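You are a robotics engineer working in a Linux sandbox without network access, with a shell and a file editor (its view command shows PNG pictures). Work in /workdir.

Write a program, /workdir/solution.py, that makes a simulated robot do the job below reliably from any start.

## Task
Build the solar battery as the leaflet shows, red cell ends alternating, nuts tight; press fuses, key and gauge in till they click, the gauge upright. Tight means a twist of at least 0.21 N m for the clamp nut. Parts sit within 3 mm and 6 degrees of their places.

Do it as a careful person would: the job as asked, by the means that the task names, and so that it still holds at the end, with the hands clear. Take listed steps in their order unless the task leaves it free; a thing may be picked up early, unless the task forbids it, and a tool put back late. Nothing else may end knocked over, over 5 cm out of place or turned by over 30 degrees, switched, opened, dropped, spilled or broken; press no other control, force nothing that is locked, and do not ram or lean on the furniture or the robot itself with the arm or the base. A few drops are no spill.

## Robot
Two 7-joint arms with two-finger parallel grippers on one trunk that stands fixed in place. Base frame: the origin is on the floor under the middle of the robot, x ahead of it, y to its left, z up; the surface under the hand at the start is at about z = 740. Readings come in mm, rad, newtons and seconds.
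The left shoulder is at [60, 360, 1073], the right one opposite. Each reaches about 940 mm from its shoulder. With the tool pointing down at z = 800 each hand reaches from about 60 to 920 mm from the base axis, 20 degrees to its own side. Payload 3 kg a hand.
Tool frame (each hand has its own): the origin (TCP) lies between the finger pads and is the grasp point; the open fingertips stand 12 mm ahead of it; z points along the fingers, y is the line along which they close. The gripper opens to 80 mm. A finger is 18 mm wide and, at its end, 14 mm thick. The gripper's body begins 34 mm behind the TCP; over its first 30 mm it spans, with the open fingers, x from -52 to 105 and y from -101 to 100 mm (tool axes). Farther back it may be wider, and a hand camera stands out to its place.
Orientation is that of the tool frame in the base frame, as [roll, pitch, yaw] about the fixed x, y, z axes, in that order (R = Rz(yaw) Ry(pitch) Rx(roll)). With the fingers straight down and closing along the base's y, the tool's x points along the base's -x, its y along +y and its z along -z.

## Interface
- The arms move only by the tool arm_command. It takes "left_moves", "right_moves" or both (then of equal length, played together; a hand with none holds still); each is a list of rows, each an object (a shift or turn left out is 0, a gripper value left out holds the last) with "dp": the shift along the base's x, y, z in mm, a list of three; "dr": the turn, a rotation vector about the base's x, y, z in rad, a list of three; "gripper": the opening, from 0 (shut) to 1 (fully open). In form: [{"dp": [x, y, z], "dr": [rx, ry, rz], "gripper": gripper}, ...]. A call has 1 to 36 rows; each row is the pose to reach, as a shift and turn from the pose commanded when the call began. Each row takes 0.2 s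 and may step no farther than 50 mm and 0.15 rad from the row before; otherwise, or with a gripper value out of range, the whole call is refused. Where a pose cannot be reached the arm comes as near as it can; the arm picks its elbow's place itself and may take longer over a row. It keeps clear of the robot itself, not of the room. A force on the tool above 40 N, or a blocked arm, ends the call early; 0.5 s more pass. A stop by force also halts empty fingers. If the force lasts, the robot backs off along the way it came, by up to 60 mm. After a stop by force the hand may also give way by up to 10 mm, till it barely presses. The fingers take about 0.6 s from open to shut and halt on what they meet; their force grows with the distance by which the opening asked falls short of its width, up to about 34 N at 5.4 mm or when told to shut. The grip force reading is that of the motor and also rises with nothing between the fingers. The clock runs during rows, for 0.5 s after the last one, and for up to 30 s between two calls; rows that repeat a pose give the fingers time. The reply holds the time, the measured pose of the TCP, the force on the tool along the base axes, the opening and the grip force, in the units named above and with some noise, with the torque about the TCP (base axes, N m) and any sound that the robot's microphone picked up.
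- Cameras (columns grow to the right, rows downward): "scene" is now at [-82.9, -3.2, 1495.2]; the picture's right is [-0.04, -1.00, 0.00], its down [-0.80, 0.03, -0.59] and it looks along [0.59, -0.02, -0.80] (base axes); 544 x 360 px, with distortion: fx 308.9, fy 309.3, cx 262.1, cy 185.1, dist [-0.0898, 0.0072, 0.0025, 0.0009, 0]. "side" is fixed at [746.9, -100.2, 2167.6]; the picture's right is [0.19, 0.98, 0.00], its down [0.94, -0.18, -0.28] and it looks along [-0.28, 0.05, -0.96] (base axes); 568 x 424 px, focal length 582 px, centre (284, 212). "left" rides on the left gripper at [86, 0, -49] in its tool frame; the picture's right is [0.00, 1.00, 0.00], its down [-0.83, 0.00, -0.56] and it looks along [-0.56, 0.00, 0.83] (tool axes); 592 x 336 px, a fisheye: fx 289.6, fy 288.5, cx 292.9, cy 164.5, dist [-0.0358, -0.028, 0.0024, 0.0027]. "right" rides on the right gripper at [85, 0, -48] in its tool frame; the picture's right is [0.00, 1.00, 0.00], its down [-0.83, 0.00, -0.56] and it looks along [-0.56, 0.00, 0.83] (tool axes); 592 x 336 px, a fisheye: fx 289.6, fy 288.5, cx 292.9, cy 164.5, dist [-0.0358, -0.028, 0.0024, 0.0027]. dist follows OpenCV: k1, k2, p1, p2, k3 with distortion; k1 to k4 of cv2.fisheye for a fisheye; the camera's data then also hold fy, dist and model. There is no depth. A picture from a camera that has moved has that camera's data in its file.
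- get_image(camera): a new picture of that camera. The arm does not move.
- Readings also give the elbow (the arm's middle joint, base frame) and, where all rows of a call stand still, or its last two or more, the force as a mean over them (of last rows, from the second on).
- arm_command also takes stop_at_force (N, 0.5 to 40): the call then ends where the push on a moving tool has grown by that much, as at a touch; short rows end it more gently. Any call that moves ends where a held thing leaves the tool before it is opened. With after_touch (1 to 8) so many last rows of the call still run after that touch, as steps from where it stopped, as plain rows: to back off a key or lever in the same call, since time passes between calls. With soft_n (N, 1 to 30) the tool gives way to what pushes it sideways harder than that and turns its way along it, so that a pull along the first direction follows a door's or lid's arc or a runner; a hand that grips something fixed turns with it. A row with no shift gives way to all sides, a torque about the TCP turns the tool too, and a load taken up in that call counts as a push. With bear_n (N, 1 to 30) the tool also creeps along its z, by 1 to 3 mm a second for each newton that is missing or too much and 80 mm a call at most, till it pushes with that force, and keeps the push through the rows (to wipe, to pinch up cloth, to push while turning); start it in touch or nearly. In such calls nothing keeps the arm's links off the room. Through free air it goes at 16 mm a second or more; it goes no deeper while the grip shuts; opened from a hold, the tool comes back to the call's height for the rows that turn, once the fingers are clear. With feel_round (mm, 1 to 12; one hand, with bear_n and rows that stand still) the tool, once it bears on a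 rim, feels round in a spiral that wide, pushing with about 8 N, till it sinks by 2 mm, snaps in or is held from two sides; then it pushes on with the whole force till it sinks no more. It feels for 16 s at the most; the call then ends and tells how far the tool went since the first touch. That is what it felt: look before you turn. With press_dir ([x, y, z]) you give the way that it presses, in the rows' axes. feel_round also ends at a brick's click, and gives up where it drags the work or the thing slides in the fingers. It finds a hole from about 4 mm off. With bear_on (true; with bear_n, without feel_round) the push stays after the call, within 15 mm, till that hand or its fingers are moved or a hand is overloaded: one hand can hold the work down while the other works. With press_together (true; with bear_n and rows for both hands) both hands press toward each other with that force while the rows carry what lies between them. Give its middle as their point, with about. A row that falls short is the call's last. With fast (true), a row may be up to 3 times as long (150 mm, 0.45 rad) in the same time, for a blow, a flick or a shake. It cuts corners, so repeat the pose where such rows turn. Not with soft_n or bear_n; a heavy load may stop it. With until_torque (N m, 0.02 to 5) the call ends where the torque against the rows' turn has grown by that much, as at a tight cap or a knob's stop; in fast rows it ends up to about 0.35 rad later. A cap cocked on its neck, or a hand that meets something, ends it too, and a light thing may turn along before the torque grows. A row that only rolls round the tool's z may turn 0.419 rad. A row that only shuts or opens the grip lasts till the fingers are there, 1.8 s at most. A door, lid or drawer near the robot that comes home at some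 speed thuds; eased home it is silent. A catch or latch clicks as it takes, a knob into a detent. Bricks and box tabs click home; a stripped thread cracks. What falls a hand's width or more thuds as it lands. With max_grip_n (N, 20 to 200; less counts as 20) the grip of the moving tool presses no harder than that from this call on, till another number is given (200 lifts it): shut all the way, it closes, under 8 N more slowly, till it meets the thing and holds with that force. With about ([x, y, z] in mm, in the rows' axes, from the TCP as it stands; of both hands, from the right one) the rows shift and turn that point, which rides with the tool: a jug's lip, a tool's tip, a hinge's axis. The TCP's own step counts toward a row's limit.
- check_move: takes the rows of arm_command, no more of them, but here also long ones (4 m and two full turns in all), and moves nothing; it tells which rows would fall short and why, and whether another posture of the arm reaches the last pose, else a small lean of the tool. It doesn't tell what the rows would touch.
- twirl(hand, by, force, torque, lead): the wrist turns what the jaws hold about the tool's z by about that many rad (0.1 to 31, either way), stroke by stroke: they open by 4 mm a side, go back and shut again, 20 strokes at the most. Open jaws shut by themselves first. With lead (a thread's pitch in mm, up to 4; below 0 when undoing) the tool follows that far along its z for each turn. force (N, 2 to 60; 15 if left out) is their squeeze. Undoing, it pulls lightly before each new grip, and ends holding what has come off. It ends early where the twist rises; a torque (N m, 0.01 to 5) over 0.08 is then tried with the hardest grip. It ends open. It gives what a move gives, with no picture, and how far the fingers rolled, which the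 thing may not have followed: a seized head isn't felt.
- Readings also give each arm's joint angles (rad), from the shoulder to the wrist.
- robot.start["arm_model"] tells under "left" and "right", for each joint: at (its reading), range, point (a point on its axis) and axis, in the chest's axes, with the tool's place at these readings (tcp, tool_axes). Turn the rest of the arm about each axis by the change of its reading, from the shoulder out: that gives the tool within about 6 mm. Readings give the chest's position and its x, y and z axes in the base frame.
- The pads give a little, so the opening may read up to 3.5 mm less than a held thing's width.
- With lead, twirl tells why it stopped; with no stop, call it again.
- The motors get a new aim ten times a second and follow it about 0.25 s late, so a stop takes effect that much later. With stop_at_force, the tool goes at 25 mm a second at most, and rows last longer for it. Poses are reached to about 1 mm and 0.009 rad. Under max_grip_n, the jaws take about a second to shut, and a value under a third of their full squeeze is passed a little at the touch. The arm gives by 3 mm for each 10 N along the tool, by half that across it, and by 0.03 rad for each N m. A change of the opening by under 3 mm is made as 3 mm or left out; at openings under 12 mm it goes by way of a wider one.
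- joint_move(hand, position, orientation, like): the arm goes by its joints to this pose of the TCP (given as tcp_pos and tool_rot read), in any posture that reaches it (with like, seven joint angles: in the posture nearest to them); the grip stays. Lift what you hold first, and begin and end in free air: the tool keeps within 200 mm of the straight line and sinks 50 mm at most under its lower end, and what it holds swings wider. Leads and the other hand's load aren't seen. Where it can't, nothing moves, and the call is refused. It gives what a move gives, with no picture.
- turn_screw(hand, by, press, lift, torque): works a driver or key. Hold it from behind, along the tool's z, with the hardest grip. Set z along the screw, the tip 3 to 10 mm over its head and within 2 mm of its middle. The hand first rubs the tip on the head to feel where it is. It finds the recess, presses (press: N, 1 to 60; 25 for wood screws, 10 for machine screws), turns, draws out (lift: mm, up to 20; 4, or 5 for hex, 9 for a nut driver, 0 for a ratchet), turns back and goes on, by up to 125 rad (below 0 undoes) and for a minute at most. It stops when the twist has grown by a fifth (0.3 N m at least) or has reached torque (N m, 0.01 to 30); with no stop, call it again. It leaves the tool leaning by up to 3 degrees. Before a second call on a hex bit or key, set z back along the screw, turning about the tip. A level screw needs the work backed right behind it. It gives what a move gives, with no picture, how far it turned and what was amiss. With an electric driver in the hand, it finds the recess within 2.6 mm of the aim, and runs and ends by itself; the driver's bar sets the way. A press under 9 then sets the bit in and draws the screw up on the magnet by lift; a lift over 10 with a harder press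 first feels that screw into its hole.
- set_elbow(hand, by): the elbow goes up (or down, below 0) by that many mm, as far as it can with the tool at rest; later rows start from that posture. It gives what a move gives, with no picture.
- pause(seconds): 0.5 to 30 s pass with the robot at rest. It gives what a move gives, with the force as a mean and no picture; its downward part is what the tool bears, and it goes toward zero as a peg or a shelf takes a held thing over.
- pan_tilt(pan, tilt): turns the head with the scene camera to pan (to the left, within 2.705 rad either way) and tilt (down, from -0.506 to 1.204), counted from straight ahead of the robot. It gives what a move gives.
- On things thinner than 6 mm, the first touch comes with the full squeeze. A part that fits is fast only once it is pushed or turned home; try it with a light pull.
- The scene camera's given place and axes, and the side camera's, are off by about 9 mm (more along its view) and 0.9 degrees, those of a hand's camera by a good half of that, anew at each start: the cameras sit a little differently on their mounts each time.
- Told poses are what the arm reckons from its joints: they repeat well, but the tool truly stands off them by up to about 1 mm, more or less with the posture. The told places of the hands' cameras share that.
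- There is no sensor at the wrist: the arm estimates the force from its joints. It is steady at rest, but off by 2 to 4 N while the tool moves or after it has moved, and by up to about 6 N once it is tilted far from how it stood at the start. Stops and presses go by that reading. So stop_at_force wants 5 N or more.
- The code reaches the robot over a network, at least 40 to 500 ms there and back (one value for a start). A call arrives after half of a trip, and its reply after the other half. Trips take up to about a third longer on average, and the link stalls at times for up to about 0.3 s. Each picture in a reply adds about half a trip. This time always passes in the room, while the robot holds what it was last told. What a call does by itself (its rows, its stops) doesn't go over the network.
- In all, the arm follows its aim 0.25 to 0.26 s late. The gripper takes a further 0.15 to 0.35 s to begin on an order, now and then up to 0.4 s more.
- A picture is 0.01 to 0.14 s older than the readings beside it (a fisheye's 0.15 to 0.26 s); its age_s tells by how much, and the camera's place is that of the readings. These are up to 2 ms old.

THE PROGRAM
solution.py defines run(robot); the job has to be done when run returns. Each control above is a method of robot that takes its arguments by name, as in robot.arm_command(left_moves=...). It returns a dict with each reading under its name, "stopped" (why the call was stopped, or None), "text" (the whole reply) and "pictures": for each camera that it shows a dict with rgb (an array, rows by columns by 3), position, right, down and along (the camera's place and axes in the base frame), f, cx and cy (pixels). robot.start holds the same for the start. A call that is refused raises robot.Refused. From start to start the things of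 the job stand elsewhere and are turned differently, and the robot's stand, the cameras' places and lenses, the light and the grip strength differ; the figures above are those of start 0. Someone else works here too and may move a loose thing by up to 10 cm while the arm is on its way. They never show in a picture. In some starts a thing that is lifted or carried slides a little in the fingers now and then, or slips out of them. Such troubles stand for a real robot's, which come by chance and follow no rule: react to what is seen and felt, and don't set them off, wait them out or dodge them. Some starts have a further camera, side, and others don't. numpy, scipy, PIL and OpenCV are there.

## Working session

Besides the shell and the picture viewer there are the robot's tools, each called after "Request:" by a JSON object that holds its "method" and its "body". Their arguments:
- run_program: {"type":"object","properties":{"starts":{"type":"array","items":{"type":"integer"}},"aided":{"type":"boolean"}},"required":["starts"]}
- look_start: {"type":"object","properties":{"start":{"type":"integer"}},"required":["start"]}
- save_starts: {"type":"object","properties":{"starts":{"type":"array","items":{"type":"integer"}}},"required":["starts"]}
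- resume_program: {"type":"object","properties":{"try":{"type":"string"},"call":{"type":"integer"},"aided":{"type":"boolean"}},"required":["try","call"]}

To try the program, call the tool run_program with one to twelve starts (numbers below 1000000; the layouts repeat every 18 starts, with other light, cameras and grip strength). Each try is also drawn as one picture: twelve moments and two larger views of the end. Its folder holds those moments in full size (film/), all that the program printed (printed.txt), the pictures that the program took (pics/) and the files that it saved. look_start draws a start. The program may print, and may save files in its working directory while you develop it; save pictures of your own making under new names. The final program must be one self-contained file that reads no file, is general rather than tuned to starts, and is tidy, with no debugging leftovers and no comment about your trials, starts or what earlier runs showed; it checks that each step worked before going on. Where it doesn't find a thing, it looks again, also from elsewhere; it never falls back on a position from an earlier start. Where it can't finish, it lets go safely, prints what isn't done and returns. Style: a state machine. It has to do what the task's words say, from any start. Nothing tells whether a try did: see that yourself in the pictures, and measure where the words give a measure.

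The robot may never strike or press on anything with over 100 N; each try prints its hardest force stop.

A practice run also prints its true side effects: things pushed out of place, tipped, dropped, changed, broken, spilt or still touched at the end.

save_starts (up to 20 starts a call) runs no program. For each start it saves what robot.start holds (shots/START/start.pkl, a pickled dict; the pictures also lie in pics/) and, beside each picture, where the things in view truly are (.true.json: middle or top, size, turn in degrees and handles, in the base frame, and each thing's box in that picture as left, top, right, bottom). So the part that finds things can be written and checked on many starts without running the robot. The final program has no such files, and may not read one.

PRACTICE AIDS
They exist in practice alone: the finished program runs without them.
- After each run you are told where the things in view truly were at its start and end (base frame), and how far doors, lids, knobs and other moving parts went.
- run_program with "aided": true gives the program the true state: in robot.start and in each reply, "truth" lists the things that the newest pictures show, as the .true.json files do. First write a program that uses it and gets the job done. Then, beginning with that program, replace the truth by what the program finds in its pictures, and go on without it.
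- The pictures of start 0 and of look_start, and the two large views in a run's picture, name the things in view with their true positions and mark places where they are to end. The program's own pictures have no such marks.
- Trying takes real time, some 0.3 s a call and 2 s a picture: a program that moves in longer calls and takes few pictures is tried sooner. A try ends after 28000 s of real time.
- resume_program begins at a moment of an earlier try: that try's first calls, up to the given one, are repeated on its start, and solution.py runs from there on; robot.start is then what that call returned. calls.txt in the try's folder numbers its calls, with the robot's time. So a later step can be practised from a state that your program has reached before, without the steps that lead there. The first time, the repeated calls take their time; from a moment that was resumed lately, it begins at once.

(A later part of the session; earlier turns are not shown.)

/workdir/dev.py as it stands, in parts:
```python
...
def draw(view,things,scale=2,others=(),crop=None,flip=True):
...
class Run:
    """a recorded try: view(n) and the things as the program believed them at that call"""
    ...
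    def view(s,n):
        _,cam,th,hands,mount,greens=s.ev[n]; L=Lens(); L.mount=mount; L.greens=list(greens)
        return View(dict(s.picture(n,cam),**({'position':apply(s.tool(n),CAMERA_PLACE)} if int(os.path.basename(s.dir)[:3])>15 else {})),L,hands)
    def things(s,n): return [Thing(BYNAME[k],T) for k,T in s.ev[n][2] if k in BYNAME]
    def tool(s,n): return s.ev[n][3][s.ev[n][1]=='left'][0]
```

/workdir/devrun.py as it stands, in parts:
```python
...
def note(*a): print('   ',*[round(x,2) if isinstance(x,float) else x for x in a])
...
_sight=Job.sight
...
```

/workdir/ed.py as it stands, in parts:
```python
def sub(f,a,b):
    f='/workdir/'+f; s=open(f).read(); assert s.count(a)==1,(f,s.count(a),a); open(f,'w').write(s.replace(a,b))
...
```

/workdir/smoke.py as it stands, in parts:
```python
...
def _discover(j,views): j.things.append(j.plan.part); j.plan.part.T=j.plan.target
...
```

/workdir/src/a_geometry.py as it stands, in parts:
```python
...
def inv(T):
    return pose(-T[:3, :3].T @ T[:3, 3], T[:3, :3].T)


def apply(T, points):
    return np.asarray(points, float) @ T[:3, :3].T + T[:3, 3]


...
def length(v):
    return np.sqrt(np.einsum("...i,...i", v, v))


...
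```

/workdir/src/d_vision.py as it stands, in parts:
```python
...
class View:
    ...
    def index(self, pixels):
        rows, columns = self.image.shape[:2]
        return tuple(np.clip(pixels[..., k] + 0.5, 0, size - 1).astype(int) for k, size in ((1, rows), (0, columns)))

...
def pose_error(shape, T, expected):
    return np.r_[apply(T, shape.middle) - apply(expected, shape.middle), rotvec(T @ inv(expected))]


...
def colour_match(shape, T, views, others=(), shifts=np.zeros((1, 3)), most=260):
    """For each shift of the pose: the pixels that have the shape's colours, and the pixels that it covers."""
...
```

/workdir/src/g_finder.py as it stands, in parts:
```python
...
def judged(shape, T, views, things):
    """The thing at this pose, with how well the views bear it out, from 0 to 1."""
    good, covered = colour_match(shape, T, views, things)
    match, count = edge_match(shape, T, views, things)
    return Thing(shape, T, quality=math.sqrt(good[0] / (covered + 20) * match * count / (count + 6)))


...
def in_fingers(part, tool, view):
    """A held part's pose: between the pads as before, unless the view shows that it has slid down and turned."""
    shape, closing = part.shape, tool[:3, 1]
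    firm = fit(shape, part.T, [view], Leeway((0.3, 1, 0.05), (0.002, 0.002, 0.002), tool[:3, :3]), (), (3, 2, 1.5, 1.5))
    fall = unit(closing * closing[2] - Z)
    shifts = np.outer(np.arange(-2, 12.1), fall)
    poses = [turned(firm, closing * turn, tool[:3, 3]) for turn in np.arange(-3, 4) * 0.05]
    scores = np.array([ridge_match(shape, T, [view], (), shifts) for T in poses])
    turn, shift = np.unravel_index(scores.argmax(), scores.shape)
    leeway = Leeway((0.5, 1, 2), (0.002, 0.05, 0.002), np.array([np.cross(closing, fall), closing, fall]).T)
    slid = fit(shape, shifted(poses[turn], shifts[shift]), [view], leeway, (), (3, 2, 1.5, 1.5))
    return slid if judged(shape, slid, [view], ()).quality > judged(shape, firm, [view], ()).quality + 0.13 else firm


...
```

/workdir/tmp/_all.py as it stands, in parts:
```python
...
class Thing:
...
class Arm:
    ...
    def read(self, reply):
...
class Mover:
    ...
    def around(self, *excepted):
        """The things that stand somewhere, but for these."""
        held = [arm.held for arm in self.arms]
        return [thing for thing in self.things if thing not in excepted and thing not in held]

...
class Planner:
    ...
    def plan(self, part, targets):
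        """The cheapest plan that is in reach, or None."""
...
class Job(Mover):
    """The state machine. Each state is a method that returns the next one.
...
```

```bash
cd /workdir && cat src/i_plan.py
```

```text
# ---------------------------------------------------------------- the leaflet's steps, and how to hold each part

@dataclass(eq=False)
class Step:
    """A part's place in the case's frame. entry is the height over that place at which it meets its rim or post."""
    shape: Shape
    place: np.ndarray
    entry: float
    ending: str = "rest"
    part: Thing = None
    troubles: int = 0
    plans: int = 0
    setbacks: Counter = field(default_factory=Counter)

    def twins(self):
        """The turns about the upright that leave the step done."""
        count = 1 if self.shape is GAUGE else self.shape.folds or 12
        return [pose(axes=rot(Z * 2 * PI * k / count)) for k in range(count)]


def leaflet_steps():
    washer = FLOOR + WASHER_TOP
    return [
        *[Step(FUSES[colour], pose([SOCKET_X, y, DECK - 12]), 12, "click") for colour, y in FUSE_Y.items()],
        Step(KEY, pose([SOCKET_X, KEY_Y, DECK - 16]), 16, "click"),
        Step(GAUGE, pose([SOCKET_X, GAUGE_Y, DECK - 14]), 14, "click"),
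        *[Step(INSULATOR, pose([0, y, FLOOR]), 40 - FLOOR) for y in SLOT_Y],
        *[Step(CELL, pose([0, y, FLOOR], rot(Z * PI * k)), 40 - FLOOR) for k, y in enumerate(POCKET_Y)],
        *[Step(LINK, pose([POST_X * (-1) ** k, y, washer]), 10) for k, y in enumerate(SLOT_Y)],
        Step(TERMINALS["red"], pose([-POST_X, POCKET_Y[0], washer]), 10),
        Step(TERMINALS["black"], pose([-POST_X, POCKET_Y[3], washer]), 10),
        Step(PRESSURE_PLATE, pose([0, 0, SHOULDER]), ROD_TOP - SHOULDER),
        *[Step(NUT, pose([0, y, SHOULDER + 12]), ROD_TOP - SHOULDER - 12, "screw") for y in ROD_Y]]


@dataclass
class Hold:
    arm: Arm
    grip: Grip
    cost: float


@dataclass
class Plan:
    """The holds through which a part goes on its way to the target, and its pose as it passes from hand to hand."""
    part: Thing
    holds: list
    target: np.ndarray
    meeting: np.ndarray = None

    @property
    def cost(self):
        return sum(hold.cost for hold in self.holds) + HANDOVER_COST * (len(self.holds) - 1)


LEAST_PLAY, HANDOVER_COST, SETBACK_COST, HANDOVER_Z, HOVER = 2.5, 12.0, 8.0, 1075.0, 110.0


class Planner:
    """Chooses the arms and grips for taking a part to a target. things are all that stands about, but for the part.

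    setbacks counts how often each grip has failed.
    """

    def __init__(self, arms, things, setbacks):
        self.arms, self.things, self.setbacks, self.known = arms, things, setbacks, {}

    def crowding(self, T, width):
        """The cost of letting the hand down to a pose; infinite if it doesn't fit."""
        key = (*np.round(T[:3].ravel(), 2) + 0.0, width)
            room = FAR if T[2, 2] < -0.8 else -FAR
            for up in (0, 60):
                if room >= 0:
                    room = min(room, clearance(shifted(T, Z * up), width + 2 * LEAST_PLAY, self.things))
            self.known[key] = max(0.0, 6 - room) ** 2 / 5 if room >= 0 else math.inf

    def reaches(self, arm, T):
        """Whether the arm gets down to a pose from over it."""
        key = (*np.round(T[:3].ravel(), 2) + 0.0, arm)
            rise = max(HOVER, CRUISE_Z + 30 - T[2, 3])
            course = arm.course(*arm.ready, shifted(T, Z * rise)) if stretch(arm, T) < 12 else None
            joints = arm.follow(course[1], [shifted(T, Z * rise / 2), T]) if course else None
            self.known[key] = joints is not None and wrist_clearance(arm, joints, self.things) >= 0

    def holds(self, T, grips):
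        """The holds that have room at a part in this pose, the cheapest first."""
        options = [(self.crowding(T @ grip.T, grip.width), grip) for grip in grips]
        return sorted((Hold(arm, grip, cost + grip.cost / 2 + SETBACK_COST * self.setbacks[grip] + stretch(arm, T @ grip.T))
                       for cost, grip in options if cost < math.inf for arm in self.arms), key=lambda hold: hold.cost)

    def lifts(self, part, most):
        """The holds in reach that lift the part: first its own grips, then rough ones."""
        for rough in (False, True):
            holds = self.holds(part.T, pinches(part) if rough else part.shape.grips)
            yield list(itertools.islice((hold for hold in holds if self.reaches(hold.arm, part.T @ hold.grip.T)), most))

    def ease(self, part):
        """2 if one of its own grips lifts the part, 1 if only a rough one does, else 0."""
        return next((2 - k for k, lifts in enumerate(self.lifts(part, 1)) if lifts), 0)

    def plan(self, part, targets):
        """The cheapest plan that is in reach, or None."""
        lifts, plans = self.holds(part.T, part.shape.grips), []
        for target in targets:
            for first, last in itertools.product(lifts, self.holds(target, part.shape.grips)):
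                if first.arm is last.arm and first.grip is last.grip:
                    plans.append(Plan(part, [replace(first, cost=first.cost + last.cost)], target))
                elif first.arm is not last.arm and abs(first.grip.approach @ last.grip.approach) < 0.1:
                    plans.append(Plan(part, [first, last], target))
        return next(filter(self.works, sorted(plans, key=lambda plan: plan.cost)), None)

    def works(self, plan):
        """Tells whether the arms can follow the plan, and fills in where they meet."""
        first, last = plan.holds[0], plan.holds[-1]
        if not (self.reaches(first.arm, plan.part.T @ first.grip.T) and self.reaches(last.arm, plan.target @ last.grip.T)):
            return False
        plan.meeting = self.meeting(first, last) if first is not last and can_pass(first.grip, last.grip) else None
        return first is last or plan.meeting is not None

    def meeting(self, giver, taker):
        """A pose of the part in which the giver holds it from the side and the taker comes from above, or None."""
        hanging = pose(axes=taker.grip.hanging)
        side = hanging @ giver.grip.T
        for x, bearing in itertools.product((430, 500, 370), (1.2, 0.8, 1.57, 0.4)):
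            turn = -giver.arm.side * bearing - math.atan2(side[1, 2], side[0, 2])
            T = pose([x, 0, HANDOVER_Z - side[2, 3]], rot(Z * turn)) @ hanging
            if giver.arm.course(*giver.arm.ready, T @ giver.grip.T) and self.reaches(taker.arm, T @ taker.grip.T):
                return T
        return None

    def shift(self, part, lifts, target):
        """The cheapest plan by which one of these holds takes the part to the target, or None."""
        holds = [replace(hold, cost=hold.cost + stretch(hold.arm, target @ hold.grip.T) + crowding) for hold in lifts
                 if (crowding := self.crowding(target @ hold.grip.T, hold.grip.width)) < math.inf]
        return next(filter(self.works, (Plan(part, [hold], target) for hold in sorted(holds, key=lambda hold: hold.cost))), None)

    def aside(self, part, on_table, wanted=lambda T: True):
        """A plan that takes the part to an open place on the table that is wanted there, or None."""
        for lifts in filter(None, self.lifts(part, 16)):
            plans = filter(None, (self.shift(part, lifts, T) for T in open_places(part, self.things, on_table)))
            if plan := next((plan for plan in itertools.islice(plans, 32) if wanted(plan.target)), None):
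                return plan
        return None

    def turning(self, part, on_table):
        """A plan that lays a part that is upside down on its side, or sets one on its side upright; None if there is none."""
        rest = next(rest for rest in part.shape.rests if (abs(rest[2, 2]) < 0.5 if part.upside_down else rest[2, 2] > 0.9))
        return self.plan(part, open_places(Thing(part.shape, pose(part.T[:3, 3], rest)), self.things, on_table, 8))

    def unload(self, arm, on_table):
        """A plan that sets what the arm holds down on an open place."""
        hanging = Thing(arm.held.shape, pose(arm.held.T[:3, 3], arm.grip.hanging))
        for T in open_places(hanging, self.things, on_table):
            if self.crowding(T @ inv(arm.in_hand), arm.grip.width) < math.inf and self.reaches(arm, T @ inv(arm.in_hand)):
                return Plan(arm.held, [Hold(arm, arm.grip, 0)], T)
        raise Trouble(f"there is no room to put the {arm.held.shape.name} down")


@cache
def can_pass(first, second):
    """Whether a second hand can come down on a part that a first one holds, and the first one draw back."""
    ways = itertools.chain(
        ((first.T, first.width, shifted(second.T, -second.approach * up), second.width + 8) for up in (0, 15, 35)),
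        ((first.T @ pose(-Z * back), first.width + 8, second.T, second.width) for back in (0, 15, 35)))
    return all(hands_clearance(*way) >= 0 for way in ways)


def pinches(part):
    """Rough grips from above across a small part's outline, whichever way it lies."""
    if part.shape.radius > 50:
        return []
    points = apply(part.T, part.shape.hull)
    level = max(points[:, 2].min() + 1.5, points[:, 2].max() - 19)
    points, found = points[points[:, 2] > level - 1] - part.middle, []
    for turn, offset in itertools.product(np.arange(12) * PI / 12, (0, -4, 4)):
        across, closing, _ = rot(Z * turn).T
        spanned = points[np.abs(points @ across - offset) < 10] @ closing
        if len(spanned) and (width := np.ptp(spanned)) < FULL_OPENING - 12:
            tips = [*(part.middle + across * offset + closing * (spanned.min() + width / 2))[:2], level]
            found += [replace(grip, T=inv(part.T) @ grip.T, hanging=grip.hanging @ part.T[:3, :3], rough=True)
                      for grip in grips(tips, closing, -Z, width, LEANS, width / 2 + abs(offset))]
    return found


def stretch(arm, T):
    """The cost of a tool pose for an arm: far out, close in, over on the other side, or with the wrist wound far round."""
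    out = T[:2, 3] - 200 * T[:2, 2] - arm.pivots[0, :2]
    wound = abs(wrap(yaw_and_tilt(T)[0] - math.atan2(out[1], out[0]) + 0.75 * arm.side))
    beyond = [(340 - length(out)) / 35, (-arm.side * T[1, 3] - 150) / 80, wound - 1.6]
    return ((length(out) - 520) / 170) ** 2 + np.sum(np.maximum(beyond, 0) ** 2)


def open_places(part, things, on_table, count=120):
    """Poses on the table for the part, lying as it does now: the roomiest and nearest first."""
    grid = lattice(CHART_X, CHART_Y, [TABLE_Z])
    room = ndimage.distance_transform_edt(on_table.reshape(len(CHART_X), -1)).ravel() * CHART_STEP - 10
    for thing in things:
        outline = cKDTree(apply(thing.T, thinned(thing.shape.hull, 1500))[:, :2])
        keep_off = 60 if thing.shape is CASE else 30 * (top_of(thing) > TABLE_Z + 45)
        room = np.minimum(room, outline.query(grid[:, :2], distance_upper_bound=160)[0] - keep_off)
    room = room.reshape(len(CHART_X), -1)
    spots, places = lattice(np.arange(260, 760, 20), np.arange(-600, 700, 20)), []
    effort = length(spots - part.middle[:2]) / 30 + length(spots - [450, 0]) / 25
    for turn in np.arange(-3, 5) * PI / 4 - wrap(4 * heading(part.T)) / 4 * part.upright:
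        T = resting(part.shape, rot(Z * turn) @ part.T[:3, :3], np.zeros(3), TABLE_Z)
        cells = (spots[:, None] + apply(T, thinned(part.shape.hull, 80))[:, :2] - grid[0, :2]) / CHART_STEP
        least = ndimage.map_coordinates(room, np.moveaxis(cells, -1, 0), order=1).min(1)
        merit = np.where(least > 8, np.minimum(least, 45) - effort - abs(turn), -np.inf)
        while merit.max() > -np.inf:
            places.append((merit.max(), shifted(T, [*spots[merit.argmax()], 0])))
            merit[length(spots - spots[merit.argmax()]) < 70] = -np.inf
    return [T for _, T in sorted(places, key=lambda place: -place[0])[:count]]


def next_plan(arms, things, steps, case, on_table):
    """The plan for the first of the steps, or else one that moves a part aside to make it possible; None if neither."""
    step, loose = steps[0], [thing for thing in things if thing.shape.grips and not thing.fitted]
    targets = [case.T @ step.place @ twin for twin in step.twins()]

    def planner(*without, more=()):
        return Planner(arms, [thing for thing in things if thing not in without] + list(more), step.setbacks)

    def freeing(part, blockers, wanted=lambda T: True):
        """Moves the part aside, or else the nearest of the things that may be in its way."""
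        plan = planner(part).aside(part, on_table, wanted)
        near = sorted((thing for thing in blockers if thing is not part),
                      key=lambda thing: things_gap(thing, part) + length(thing.middle - part.middle))
        if not plan and not planner(part).ease(part):
            for k, blocker in enumerate(near[:4]):
                if planner(part, *near[:k + 1]).ease(part):
                    return freeing(blocker, near)
        return plan

    ghost = Thing(step.shape, targets[0])
    for later in loose:
        if later.shape is not step.shape and length(later.middle - ghost.middle) < later.shape.radius + 170:
            ease = planner(*loose, more=[ghost]).ease(later)
            if ease < 2 and ease < planner(*loose).ease(later) and (plan := freeing(later, loose)):
                return plan

    def onward(own, part):
        """A hand-over gives a quarter turn, and a gauge has to show its dial before it is taken to its place."""
        if part.upside_down or (part.shape is GAUGE and not part.upright):
            return own.turning(part, on_table)
        return own.plan(part, targets)

    parts = [thing for thing in loose if thing.shape is step.shape]
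    plans = [plan for part in parts if (plan := onward(planner(part), part))]
    if plans:
        return min(plans, key=lambda plan: plan.cost)
    for part in parts:
        own = planner(part)
        if plan := freeing(part, loose, lambda T: onward(own, Thing(part.shape, T))):
            return plan
    for blocker in sorted(loose, key=lambda thing: length(thing.middle - ghost.middle)):
        if top_of(blocker) > TABLE_Z + 40 and length(blocker.middle - ghost.middle) < 170 and (plan := freeing(blocker, loose)):
            return plan
    return None
```

```bash
cd /workdir && cat build.py devrun.py smoke.py mock.py stats.py tr.sh rehearse.py dev.py; ls runs | tail -30
```

```text
"""build.py [dev] [snap=RUN:CALL] [stop=N] [extra.py]"""
import glob,sys,pickle,base64,zlib
src=''.join(open(f).read() for f in sorted(glob.glob('/workdir/src/*.py')))
for a in sys.argv[1:]:
    if a=='dev': src+=open('/workdir/devrun.py').read()
    elif a.startswith('snap='):
        run,n=a[5:].split(':'); d=pickle.load(open(glob.glob(f'/workdir/runs/{run}*/rec.pkl')[0],'rb'))['snaps'][int(n)]
        src+='\nSNAP=%r\n'%base64.b64encode(zlib.compress(pickle.dumps(d))).decode()
    elif a.startswith('stop='): src+='\nSTOP_AFTER=%s\n'%a[5:]
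    else: src+=open(a).read()
open('/workdir/solution.py','w').write(src)
compile(src,'solution.py','exec')

# ================= development only =================
import pickle as _pk, time as _tm, traceback as _tb, base64 as _b64, zlib as _zl
np.set_printoptions(precision=2,suppress=True,linewidth=170)
SNAP=None; STOP_AFTER=99; OFFLINE=False
_ALL=[FULL_RACK,CASE,BLOCK,RACK,LEAFLET,KEY,GAUGE,INSULATOR,CELL,LINK,PRESSURE_PLATE,NUT,*FUSES.values(),*TERMINALS.values()]
def note(*a): print('   ',*[round(x,2) if isinstance(x,float) else x for x in a])
class Recorder:
    def __init__(s,robot,start=None,n=0):
        s._r=robot; s.start=dict(start or {},**robot.start); s.Refused=robot.Refused; s.n=s.n0=n; s.log=[('start',{},s.strip(s.start))]; s.snaps={}; s.events=[]
    def strip(s,r): return {k:({c:{a:b for a,b in p.items() if a!='rgb'} for c,p in v.items()} if k=='pictures' else v) for k,v in r.items()}
    def __getattr__(s,name):
        if name.startswith('_'): raise AttributeError(name)
        f=getattr(s._r,name)
        def call(**kw):
            s.n+=1
            r=f(**kw); s.log.append((name,kw,s.strip(r)))
            t=' | '.join(l for l in r.get('text','').split('\n') if l and not l.startswith(('time_s','left_','right_','chest','head pan','left joints','right joints','taken')))
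            for a,b in (('the force on the tool changed by as much as was asked',''),('; the commanded pose now lies on the row\'s line, as far along as the tool got',''),('; the commanded pose is now the measured one',''),('tool went since the first touch','went')): t=t.replace(a,b)
            if t and not t.endswith('hand): '): print(f'      [{s.n}] {name}:',t[:300])
            return r
        return call
    def dump(s):
        if not OFFLINE: _pk.dump(dict(log=s.log,snaps=s.snaps,n0=s.n0,events=s.events),open('rec.pkl','wb'))
def snapshot(j):
    ix=lambda t:None if t is None or t not in j.things else j.things.index(t)
    return dict(n=j.robot.n,start={k:v for k,v in j.robot.start.items() if k!='pictures'},things=[(t.shape.name,t.T.copy(),t.fitted) for t in j.things],
      steps=[(ix(s.part),s.troubles) for s in j.steps],on_table=np.packbits(j.on_table),
      arms=[dict(mount=a.lens.mount,greens=list(a.lens.greens),ready=a.ready,T=a.T,joints=a.joints,opening=a.opening) for a in j.arms])
def restore(j,d):
    by={s.name:s for s in _ALL}
    j.things=[Thing(by[n],T,f) for n,T,f in d['things']]; j.case=j.things[0]; j.on_table=np.unpackbits(d['on_table'])[:len(CHART_X)*len(CHART_Y)]>0
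    for s,(i,t) in zip(j.steps,d['steps']): s.part=None if i is None else j.things[i]; s.troubles=t
    for a,e in zip(j.arms,d['arms']):
        a.lens.mount=e['mount']; a.lens.greens=list(e['greens'])
        for k in ('ready','T','joints','opening'): setattr(a,k,e[k])
def _wrap(name):
    f=getattr(Job,name)
    def g(j):
        if name=='choose':
            j.robot.snaps[j.robot.n]=snapshot(j)
            if sum(s.part is not None for s in j.steps)>=STOP_AFTER: print('STOP at call',j.robot.n); return None
        n=j.robot.n; r=f(j)
        if name=='choose' and j.plan and r==j.approach:
            p=j.plan; gd=lambda g:f"w{g.width:.0f} p{g.T[:3,3].round(0)} z{g.T[:3,2].round(2)}"+' rough'*g.rough
            print(f'@{n} {p.part.shape.name} at {p.part.middle.round(0)} {p.holds[0].arm.name} '+' > '.join(gd(h.grip) for h in p.holds)+f' to {p.target[:3,3].round(0)} yaw {yaw_and_tilt(p.target@p.holds[-1].grip.T)[0]:.1f} cpu {_tm.process_time():.0f}')
        return r
    g.__name__=name; setattr(Job,name,g)
_wrap('choose')
_look=Mover.look
def _dev_look(j,arm):
    v=_look(j,arm); v.n=j.robot.n
    j.robot.events.append((v.n,arm.name,[(t.shape.name,t.T.copy()) for t in j.things],[(a.T,a.opening) for a in j.arms],arm.lens.mount.copy(),list(arm.lens.greens)))
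    return v
Mover.look=_dev_look
_sight=Job.sight
def _dev_sight(j,part,leeway,*a):
    T=part.T
    try: _sight(j,part,leeway,*a)
    finally:
        e=pose_error(part.shape,part.T,T)
        note('sight',j.views[-1].n,e[:3].round(1),np.degrees(e[3:]).round(1),judged(part.shape,part.T,j.views[-2:],j.around(part)).quality)
Job.sight=_dev_sight
_sih=Job.watch
def _dev_sih(j,arm):
    view=_sih(j,arm); p=arm.held
    F=fit(p.shape,p.T,[view],Leeway((5,.5,5),(.003,.2,.003),arm.T[:3,:3]),(),(8,6,4,3,2,1.5,1.5)); e=pose_error(p.shape,inv(arm.T)@F,arm.in_hand)
    note('in hand',view.n,e[:3].round(1),np.degrees(e[4]).round(1),'w',arm.opening,judged(p.shape,p.T,[view],()).quality,judged(p.shape,F,[view],()).quality); return view
Job.watch=_dev_sih
_disc=Job.discover
def _dev_disc(j,views):
    old=list(j.things); _disc(j,views)
    for t in j.things:
        if t not in old: note('FOUND',t.shape.name,t.middle.round(0),'up',t.T[2,:3].round(2),t.quality)
    if j.missing(): note('MISSING',[s.name for s in j.missing()])
Job.discover=_dev_disc
def run(robot):
    d=SNAP and _pk.loads(_zl.decompress(_b64.b64decode(SNAP)))
    robot=Recorder(robot,d and d['start'],d['n'] if d else 0)
    try:
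        job=Job(robot)
        if d: restore(job,d)
        job.run(job.choose if d else job.find_case)
    except Exception: print(_tb.format_exc()[-1500:])
    finally:
        robot.dump(); print('.'*1500); print('calls',robot.n,'cpu',round(_tm.process_time()),'done',sum(s.part is not None for s in job.steps),'troubles',[(s.shape.name,s.troubles) for s in job.steps if s.troubles])
"""runs the built solution on the kinematic mock, with the survey's result taken from tmp/things{k}.pkl"""
import sys,pickle,os,numpy as np
from mock import Mock
G={'__name__':'solution'}; import types; mod=types.ModuleType('solution'); sys.modules['solution']=mod; G=mod.__dict__
exec(compile(open('/workdir/solution.py').read(),'solution.py','exec'),G); G['OFFLINE']=True; globals().update({k:v for k,v in G.items() if not k.startswith('__')})
G['fit']=lambda shape,T,*a,**k:T
G['dial_upward']=lambda T,*a:T
G['note']=lambda *a:None
G['judged']=lambda s,T,*a:Thing(s,T,quality=0.9)
def _discover(j,views): j.things.append(j.plan.part); j.plan.part.T=j.plan.target
Job.discover=_discover
for k in map(int,sys.argv[1:]):
    m=Mock(k,G); by={s.name:s for s in _ALL}
    def survey(j):
        th=[Thing(by[n],T) for n,T,q in pickle.load(open(f'tmp/things{k}.pkl','rb'))]; r=[t for t in th if t.shape is FULL_RACK][0]; r.shape=RACK
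        j.things=th+[Thing(INSULATOR,r.T@pose([0,y,RACK_FLOOR])) for y in RACK_Y]; j.case=th[0]; m.job=j
        g=lattice(CHART_X,CHART_Y); j.on_table=(g[:,0]>240)&(g[:,0]<950)&(g[:,1]>-600)&(g[:,1]<700)
        return j.choose
    Job.survey=survey
    if G['SNAP']:
        d=pickle.loads(G['_zl'].decompress(G['_b64'].b64decode(G['SNAP'])))
        for n,e in zip(('right','left'),d['arms']):
            a=m.arms[n]; a.T,a.joints=e['T'],e['joints']; m.state.update({n+'_tcp_pos':a.T[:3,3].tolist(),n+'_tool_rot':Rotation.from_matrix(a.T[:3,:3]).as_euler('xyz').tolist(),n+'_joint angles':a.joints.tolist(),n+'_grip_width':e['opening']})
        def rs(j,d,f=restore): f(j,d); m.job=j
        G['restore']=rs
    run(m); print('start',k,'calls',m.calls,'rows',m.rows)
"""kinematic stand-in for the robot (smoke tests only)"""
import pickle,numpy as np,copy
class Mock:
    class Refused(Exception): pass
    def __init__(s,k,G):
        s.G=G; s.start=pickle.load(open(f'/workdir/shots/{k}/start.pkl','rb')); s.state={k:v for k,v in s.start.items() if k!='pictures'}
        s.arms={n:G['Arm'](s,n) for n in('left','right')}; s.rows=0; s.calls=0
        for a in s.arms.values(): a.limits=a.limits+[-0.1,0.1]
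    def reply(s): return dict(s.state,stopped=None,text='')
    def arm_command(s,**kw):
        G=s.G; s.calls+=1
        for n,a in s.arms.items():
            rows=kw.get(n+'_moves')
            if not rows: continue
            assert 1<=len(rows)<=36
            P=[G['pose'](a.T[:3,3]+r.get('dp',0),G['rot'](r.get('dr',[0,0,0]))@a.T[:3,:3]) for r in rows]
            for p,q in zip([a.T]+P,P):
                assert G['length'](p[:3,3]-q[:3,3])<=50.01 and G['length'](G['rotvec'](p@G['inv'](q)))<=0.1501,'row too long'
            j=a.follow(a.joints,P); s.rows+=len(rows)
            if j is None: print('MOCK: out of reach',n,P[-1][:3,3])
            else: a.joints=j
            a.T=P[-1]
            s.state[n+'_tcp_pos']=a.T[:3,3].tolist(); s.state[n+'_tool_rot']=G['Rotation'].from_matrix(a.T[:3,:3]).as_euler('xyz').tolist(); s.state[n+'_joint angles']=a.joints.tolist()
            for r in rows:
                if 'gripper' in r:
                    s.state[n+'_grip_width']=80*r['gripper'] or s.job.arms[n=='left'].grip.width-1
        if 'bear_n' in kw: return dict(s.reply(),text='heard: snap')
        return s.reply()
    def joint_move(s,hand,position,orientation,like):
        s.arms[hand].joints=np.array(like); s.state[hand+'_joint angles']=like; s.calls+=1; return s.reply()
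    def twirl(s,**kw): return dict(s.reply(),stopped='the twist at the wrist rose to the torque asked for')
    def get_image(s,camera): return {'pictures':{camera:s.start['pictures'][camera]},'text':''}
if __name__=='__main__':
    import sys,runpy,os
    G=runpy.run_path('/workdir/solution.py'); os.chdir('/workdir/tmp')
    for k in map(int,sys.argv[1:]):
        m=Mock(k,G); G['run'](m); print('start',k,'calls',m.calls,'rows',m.rows)
"""stats.py RUNPREFIX.. : per shape, the check and felt figures"""
import sys,glob,re,numpy as np,collections
np.set_printoptions(precision=2,suppress=True,linewidth=170)
num=lambda s:[float(x) for x in re.findall(r'-?\d+\.?\d*(?:e-?\d+)?',s.replace('float64',''))]
C=collections.defaultdict(list); F=collections.defaultdict(list); N=collections.Counter(); D=[]; K=[]
for p in sys.argv[1:]:
  for f in glob.glob(f'runs/{p}*/printed.txt'):
    for l in open(f):
        if l.startswith('@'): name=re.match(r'@\d+ (.*?) at',l).group(1).split()[-1]+('P' if 'pressure' in l else '')
        elif l.startswith('    check'): C[name].append(num(l)[:7])
        elif l.startswith('    felt'): F[name].append(num(l)[:3])
        elif l.startswith('    sunk'): N[name]+=1
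        elif l.startswith('    dial'): D+=num(l)
        elif l.startswith('    case'): K.append(num(l)[:5])
for n in C:
    c=np.array(C[n]); print(f'{n:9s}',len(c),'mean z %.1f'%c[:,2].mean(),'max',np.abs(c[:,:6]).max(0),'q min %.2f med %.2f'%(c[:,6].min(),np.median(c[:,6])),'felt %d/%d'%(len(F[n]),N[n]))
K=np.array(K); print('dial',D,'case max',np.abs(K[:,:3]).max(0),'match pct',np.percentile(K[:,3],[0,1,10,50]),'count',np.percentile(K[:,4],[0,1,10,50]))
#!/bin/bash
# tr.sh RUN [before] [after]: context of each trouble
for d in runs/$1*; do echo "=== $d"; grep -v "^\.\.\.\." $d/printed.txt | awk '!(s==$0){print} {s=$0}' | grep -E -B${2:-4} -A${3:-2} "^[a-z ]+: |Traceback|MISSING" | cut -c1-${4:-175} | head -${5:-40}; done
"""job_at(RUN, snap_call, call): the Job as it was (things from the snapshot, arms from the log)"""
import sys,types,pickle,glob,os
os.system('cd /workdir; cp solution.py tmp/_keep.py; python3 build.py dev; cp solution.py tmp/_devsol.py; cp tmp/_keep.py solution.py')
mod=types.ModuleType('solution'); sys.modules['solution']=mod; G=mod.__dict__
exec(compile(open('/workdir/tmp/_devsol.py').read(),'/workdir/tmp/_devsol.py','exec'),G); G['OFFLINE']=True; globals().update({k:v for k,v in G.items() if not k.startswith('__')})
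def job_at(run,snap,call=None):
    d=pickle.load(open(glob.glob(f'/workdir/runs/{run}*/rec.pkl')[0],'rb')); s=d['snaps'][snap]
    class Rb: start=s['start']; Refused=KeyError; n=snap; snaps={}; events=[]
    j=Job(Rb); restore(j,s); j.log=d['log']; j.n0=d['n0']
    if call: state_at(j,call)
    return j
def state_at(j,call):
    r=[r for _,_,r in j.log[:call+1-j.n0] if 'left_tcp_pos' in r][-1]
    for a in j.arms: a.read(r)
def todo(j): return [s for s in j.steps if not s.part]
import glob,pickle,sys,time
_src=''.join(open(f).read() for f in sorted(glob.glob('/workdir/src/*.py')))
open('/workdir/tmp/_all.py','w').write(_src)
exec(compile(_src,'/workdir/tmp/_all.py','exec'))
from geo import mosaic,lab,grid
np.set_printoptions(precision=2,suppress=True,linewidth=170)
def draw(view,things,scale=2,others=(),crop=None,flip=True):
    im=cv2.resize(np.clip(view.image,0,255).astype(np.uint8),None,fx=scale,fy=scale,interpolation=cv2.INTER_CUBIC)
    allp=[]
    for t in things:
        P=apply(t.T,t.shape.contours(apply(inv(t.T),view.eye))[0])
        P=P[view.sees(P+0.5*unit(view.eye-P),[o for o in list(things)+list(others) if o is not t])]
        uv=(view.project(P)+0.5)*scale-0.5; allp.append(uv)
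        for u,v in uv: cv2.circle(im,(int(round(u*4)),int(round(v*4))),3,(255,0,255),-1,cv2.LINE_AA,2)
    if crop is not None:
        c=((view.project(np.array(crop[0],float))+0.5)*scale).astype(int); r=crop[1]
        im=cv2.getRectSubPix(im,(2*r,2*r),(float(c[0]),float(c[1])))
    return np.ascontiguousarray(im[::-1,::-1]) if flip and view.fisheye else im
PAL=np.array([(0,90,0),(255,0,0),(255,130,0),(255,255,0),(160,255,60),(0,80,255),(190,140,100),(90,0,110),(128,128,128),(255,255,255),(0,255,255),(0,255,255)])
def classes(view):
    c=view.colours[:10]; return (PAL[c.argmax(0)]*(c.max(0)[...,None]/255)).astype(np.uint8)
def tool_of(reply,name):
    return pose(reply[name+'_tcp_pos'],Rotation.from_euler('xyz',reply[name+'_tool_rot']).as_matrix()),reply[name+'_grip_width']
def load_views(run):
    """-> start, lenses, list of (camera, View, call no)"""
    L=pickle.load(open(f'runs/{run}/rec.pkl','rb'))
    lenses={k:Lens() for k in ('left','right','scene','side')}; hands={}; out=[]
    for n,(name,kw,r) in enumerate(L):
        for a in ('left','right'):
            if a+'_tcp_pos' in r: hands[a]=tool_of(r,a)
        for cam,p in (r.get('pictures') or {}).items():
            out.append((cam,View(p,lenses[cam],list(hands.values())),n))
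    return L[0][2],lenses,out
def truth(k):
    seen={}
    for f in glob.glob(f'shots/{k}/pics/*.true.json'):
        for t in __import__('json').load(open(f))['things']: seen[(t['name'],tuple(t['centre']))]=t
    return list(seen.values())
import os
SURVEYS={k:f'006_start{k}' for k in (0,1,2)}|{k:f'008_start{k}' for k in (3,4,5,6,8,11,14,16)}
def survey(k):
    s,lenses,V=load_views(SURVEYS[k]); f=f'tmp/cal{k}.pkl'
    if not os.path.exists(f):
        d={}
        for cam in ('right','left'):
            case=calibrate_on_case(lenses[cam],[v for c,v,n in V if c==cam and n>0][-7:]); d[cam]=(lenses[cam].mount,case.T)
        pickle.dump(d,open(f,'wb'))
    d=pickle.load(open(f,'rb'))
    for cam in d: lenses[cam].mount=d[cam][0]
    views=[v for c,v,n in V if c in d and n>0]
    T=d['right'][1].copy(); T[2,3]=TABLE_Z
    return s,V,views,Thing(CASE,fit(CASE,T,views,STANDING,reaches=(3,2,1.5)))
ALL=[FULL_RACK,CASE,BLOCK,RACK,LEAFLET,KEY,GAUGE,INSULATOR,CELL,LINK,PRESSURE_PLATE,NUT,*FUSES.values(),*TERMINALS.values()]
BYNAME={s.name:s for s in ALL}
def saved(k): return [Thing(BYNAME[n],T,quality=q) for n,T,q in pickle.load(open(f'tmp/things{k}.pkl','rb'))]
class Run:
    """a recorded try: view(n) and the things as the program believed them at that call"""
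    def __init__(s,name):
        s.dir=glob.glob(f'/workdir/runs/{name}*')[0]; d=pickle.load(open(s.dir+'/rec.pkl','rb')); s.log=d['log']; s.n0=d['n0']; s.snaps=d['snaps']; s.ev={e[0]:e for e in d['events']}
        s.pics={}
        for f in glob.glob(s.dir+'/pics/*.json'):
            if 'true' not in f: s.pics.setdefault(tuple(__import__('json').load(open(f))['position']),[]).append(f[:-5]+'.png')
    def picture(s,n,cam):
        p=dict(s.log[n-s.n0][2]['pictures'][cam]); fs=s.pics[tuple(p['position'])]
        f=[f for f in fs if os.path.basename(f) in (f'{n:03d}_{cam}.png',f'{n-s.n0:03d}_{cam}.png')] or fs
        p['rgb']=np.ascontiguousarray(cv2.imread(f[0])[...,::-1]); return p
    def view(s,n):
        _,cam,th,hands,mount,greens=s.ev[n]; L=Lens(); L.mount=mount; L.greens=list(greens)
        return View(dict(s.picture(n,cam),**({'position':apply(s.tool(n),CAMERA_PLACE)} if int(os.path.basename(s.dir)[:3])>15 else {})),L,hands)
    def things(s,n): return [Thing(BYNAME[k],T) for k,T in s.ev[n][2] if k in BYNAME]
    def tool(s,n): return s.ev[n][3][s.ev[n][1]=='left'][0]
005_start0
006_start0
006_start1
006_start2
007_start3
007_start4
007_start5
007_start6
007_start7
007_start8
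008_start11
008_start14
008_start16
008_start3
008_start4
008_start5
008_start6
008_start8
009_start0
010_start0
011_start0
012_start0
013_start0
014_start0
015_start10
015_start12
015_start19
015_start24
015_start7
015_start9
```

```bash
cd /workdir && cat ed.py && python3 - <<'E'
from ed import *
sub('src/g_finder.py','''    return slid if judged(shape, slid, [view], ()).quality > judged(shape, firm, [view], ()).quality + 0.13 else firm
''','''    way = length(apply(slid, shape.hull) - apply(firm, shape.hull)).mean()
    gain = judged(shape, slid, [view], ()).quality - judged(shape, firm, [view], ()).quality
    note("in hand", view.n, pose_error(shape, inv(tool) @ firm, inv(tool) @ part.T)[:3].round(1), "slid", pose_error(shape, inv(tool) @ slid, inv(tool) @ firm)[[0, 2]].round(1), np.degrees(pose_error(shape, inv(tool) @ slid, inv(tool) @ firm)[4]).round(1), way, judged(shape, firm, [view], ()).quality, gain, "SLID" * bool(way > 2.5 and gain > 0.13))
    return slid if way > 2.5 and gain > 0.13 else firm
''')
s=open('devrun.py').read()
a=s.index('_sight=Job.sight'); b=s.index('_disc=Job.discover')
s=s[:a]+'''_sight=Job.sighted
def _dev_sight(j,part,leeway,*a):
    T=part.T; ok=_sight(j,part,leeway,*a)
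    e=pose_error(part.shape,part.T,T)
    note('sight',j.views[-1].n,e[:3].round(1),np.degrees(e[3:]).round(1),judged(part.shape,part.T,j.views[-2:],j.around(part)).quality,'' if ok else 'NOT')
    return ok
Job.sighted=_dev_sight
'''+s[b:]
s=s.replace("steps=[(ix(s.part),s.troubles) for s in j.steps]","steps=[(ix(s.part),s.troubles) for s in j.steps],lost=[(t.shape.name,t.T.copy()) for t in j.lost]")
s=s.replace("    for s,(i,t) in zip(j.steps,d['steps'])","    j.lost=[Thing(by[n],T) for n,T in d.get('lost',())]\n    for s,(i,t) in zip(j.steps,d['steps'])")
open('devrun.py','w').write(s)
s=open('smoke.py').read()
s=s.replace("def _discover(j,views): j.things.append(j.plan.part); j.plan.part.T=j.plan.target\nJob.discover=_discover","def _discover(j,views): j.things+=j.lost; j.lost=[]\nJob.discover=_discover\nG['is_gone']=lambda *a:False\nG['in_fingers']=lambda part,*a:part.T")
open('smoke.py','w').write(s)
E
export OMP_NUM_THREADS=1 OPENBLAS_NUM_THREADS=1; python3 build.py dev && time python3 smoke.py 0 | cut -c1-200 | grep -v '^\.\.\.' | tail -40
```

```text
def sub(f,a,b):
    f='/workdir/'+f; s=open(f).read(); assert s.count(a)==1,(f,s.count(a),a); open(f,'w').write(s.replace(a,b))
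def cut(f,a,b,new):
    """replace from the start of a up to (not including) b"""
    f='/workdir/'+f; s=open(f).read(); i=s.index(a); j=s.index(b,i) if b else len(s); open(f,'w').write(s[:i]+new+s[j:])
@0 red fuse at [ 585. -473.  744.] right w29 p[-11.   0.  14.] z[0.96 0.   0.3 ] > w9 p[ 0. -1. 33.] z[ 0.    0.43 -0.9 ] to [440.  98. 760.] yaw -1.6 cpu 2
      [34] arm_command: heard: snap
@39 blue fuse at [ 390. -248.  744.] right w29 p[-10.   0.  12.] z[0.99 0.   0.15] > w9 p[ 0.  0. 30.] z[ 0.  0. -1.] to [440.  52. 760.] yaw -1.6 cpu 3
      [72] arm_command: heard: snap
@77 pressure plate at [343.  14. 746.] left w54 p[ 0.  0. 14.] z[ 0.  0. -1.] to [640. 380. 740.] yaw 3.1 cpu 4
@98 yellow fuse at [ 638. -398.  744.] right w29 p[-11.   0.  17.] z[0.96 0.   0.3 ] > w9 p[ 0.  0. 30.] z[ 0.  0. -1.] to [440.   6. 760.] yaw -1.6 cpu 5
      [132] arm_command: heard: snap
@137 key at [ 474. -390.  750.] right w34 p[-8.  0. 23.] z[0.95 0.   0.31] > w9 p[ 0.  0. 34.] z[ 0.  0. -1.] to [440. -46. 756.] yaw -1.6 cpu 6
      [169] arm_command: heard: snap
@174 gauge at [ 291. -280.  753.] left w38 p[ 0.  0. 28.] z[ 0.  0. -1.] to [ 440. -100.  758.] yaw -0.8 cpu 6
      [192] arm_command: heard: snap
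@197 insulating plate at [417. 275. 783.] right w58 p[ 0. -0. 69.] z[-0.    0.15 -0.99] to [520.  44. 748.] yaw 1.6 cpu 8
@218 insulating plate at [415. 230. 783.] left w58 p[-0.  1. 71.] z[ 0.   -0.43 -0.9 ] to [520.  -0. 748.] yaw -1.6 cpu 9
@240 insulating plate at [413. 185. 783.] left w8 p[ 0.  0. 69.] z[-0.15  0.   -0.99] to [300. -60. 740.] yaw -1.6 cpu 10
@259 insulating plate at [300. -60. 778.] left w58 p[ 0.  0. 69.] z[ 0.   -0.15 -0.99] to [520. -44. 748.] yaw -1.6 cpu 11
@279 cell at [509. 181. 798.] left w52 p[ 0.  0. 96.] z[ 0.  0. -1.] to [520.  66. 748.] yaw -1.6 cpu 12
@301 cell at [318. 204. 799.] right w52 p[ 0.  0. 96.] z[ 0.  0. -1.] to [520.  22. 748.] yaw 1.6 cpu 13
@322 cell at [584. 258. 798.] left w52 p[ 0.  0. 96.] z[ 0.  0. -1.] to [520. -22. 748.] yaw -1.6 cpu 14
@345 link at [606.  -8. 749.] right w18 p[-0.  0. 18.] z[ 0.15  0.   -0.99] to [540. 260. 740.] yaw 2.4 cpu 16
@366 cell at [403. 362. 799.] right w52 p[ 0.  0. 96.] z[ 0.  0. -1.] to [520. -66. 748.] yaw 1.6 cpu 16
@389 link at [540. 260. 750.] left w15 p[ 0.  0. 17.] z[ 0.  0. -1.] to [536.  44. 855.] yaw -1.6 cpu 17
@410 link at [283.  52. 749.] right w15 p[ 0.  0. 17.] z[ 0.  0. -1.] to [506.  -0. 855.] yaw 1.6 cpu 17
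@431 link at [ 463. -185.  749.] right w15 p[-0.  0. 18.] z[ 0.   -0.15 -0.99] to [536. -44. 855.] yaw 1.6 cpu 18
@453 red terminal at [ 441. -258.  762.] right w12 p[ 0.  0. 35.] z[ 0.  0. -1.] to [506.  66. 855.] yaw 0.0 cpu 19
@473 black terminal at [ 419. -328.  762.] right w12 p[ 0.  0. 35.] z[ 0.  0. -1.] to [506. -66. 855.] yaw 0.0 cpu 19
@493 pressure plate at [640. 380. 746.] left w54 p[ 0.  0. 14.] z[ 0.  0. -1.] to [521.  -0. 875.] yaw -1.6 cpu 20
@515 nut at [ 460. -467.  748.] right w30 p[ 0.  0. 17.] z[ 0.  0. -1.] to [521. 110. 887.] yaw 1.0 cpu 20
@540 nut at [ 685. -277.  749.] right w30 p[ 0.  0. 17.] z[ 0.  0. -1.] to [ 521. -110.  887.] yaw 0.0 cpu 21
the battery is built
calls 566 cpu 21 done 20 troubles []
start 0 calls 363 rows 2726
real	0m20.851s
user	0m20.765s
sys	0m0.139s
```

```bash
cd /workdir && export OMP_NUM_THREADS=1 OPENBLAS_NUM_THREADS=1; cat vw.py; cat > t11.py <<'E'
from dev import *
ims=[]
for run,n,name in (('015_start24',302,'insulating plate'),('015_start7',286,'insulating plate'),('015_start12',407,'pressure plate')):
    R=Run(run); v=R.view(n); th=R.things(n)
    for t in th:
        if t.shape.name==name:
            oth=[o for o in th if o is not t]
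            g,c=colour_match(t.shape,t.T,[v],oth); print(run,n,t.middle,g,c,length(t.middle-R.tool(n)[:3,3]))
            if c>400 and g[0]<0.2*c: ims.append(draw(v,[t],1,oth))
cv2.imwrite('tmp/a.png',np.vstack(ims)[...,::-1])
E
python3 t11.py
```

```text
"""vw.py RUN n n n ... [z=zoom] [raw] : the hand pictures with the believed things, cropped round the fingers"""
from dev import *
R=Run(sys.argv[1]); ns=[int(a) for a in sys.argv[2:] if a.isdigit()]; z=[float(a[2:]) for a in sys.argv if a.startswith('z=')]; ims=[]
for n in ns:
    v=R.view(n); sc=z[0] if z else 1
    im=draw(v,[] if 'raw' in sys.argv else R.things(n),scale=sc,flip=False)
    if z: im=im[-int(min(336,400/sc*1.0)*sc):,int(293*sc)-200:int(293*sc)+200] if 'top' not in sys.argv else im[:400,int(293*sc)-200:int(293*sc)+200]
    im=np.ascontiguousarray(im); cv2.putText(im,str(n),(4,16),0,0.55,(255,255,0),2); ims.append(im)
c=3 if z else 2
while len(ims)%c: ims.append(ims[0]*0)
cv2.imwrite('tmp/a.png',np.vstack([np.hstack(ims[i:i+c]) for i in range(0,len(ims),c)])[...,::-1])
015_start24 302 [572.24 207.   781.92] [11535.55] 19030.107606951664 31.580012613235834
015_start24 302 [569.88  44.5  785.09] [0.] 0.0 164.6828163332433
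015_start24 302 [605.37 290.86 782.37] [402.47] 2328.3740243188377 95.67158400788561
015_start7 286 [393.76 284.93 781.66] [13887.45] 16937.768360066504 31.858796579763965
015_start7 286 [520.61  43.59 784.88] [0.] 0.0 273.3774496948347
015_start7 286 [402.63 195.99 782.46] [48.59] 2017.9380489664572 94.13776813211189
015_start12 407 [415.42 -88.23 746.04] [0.] 585.1222440839765 181.61355460925895
```

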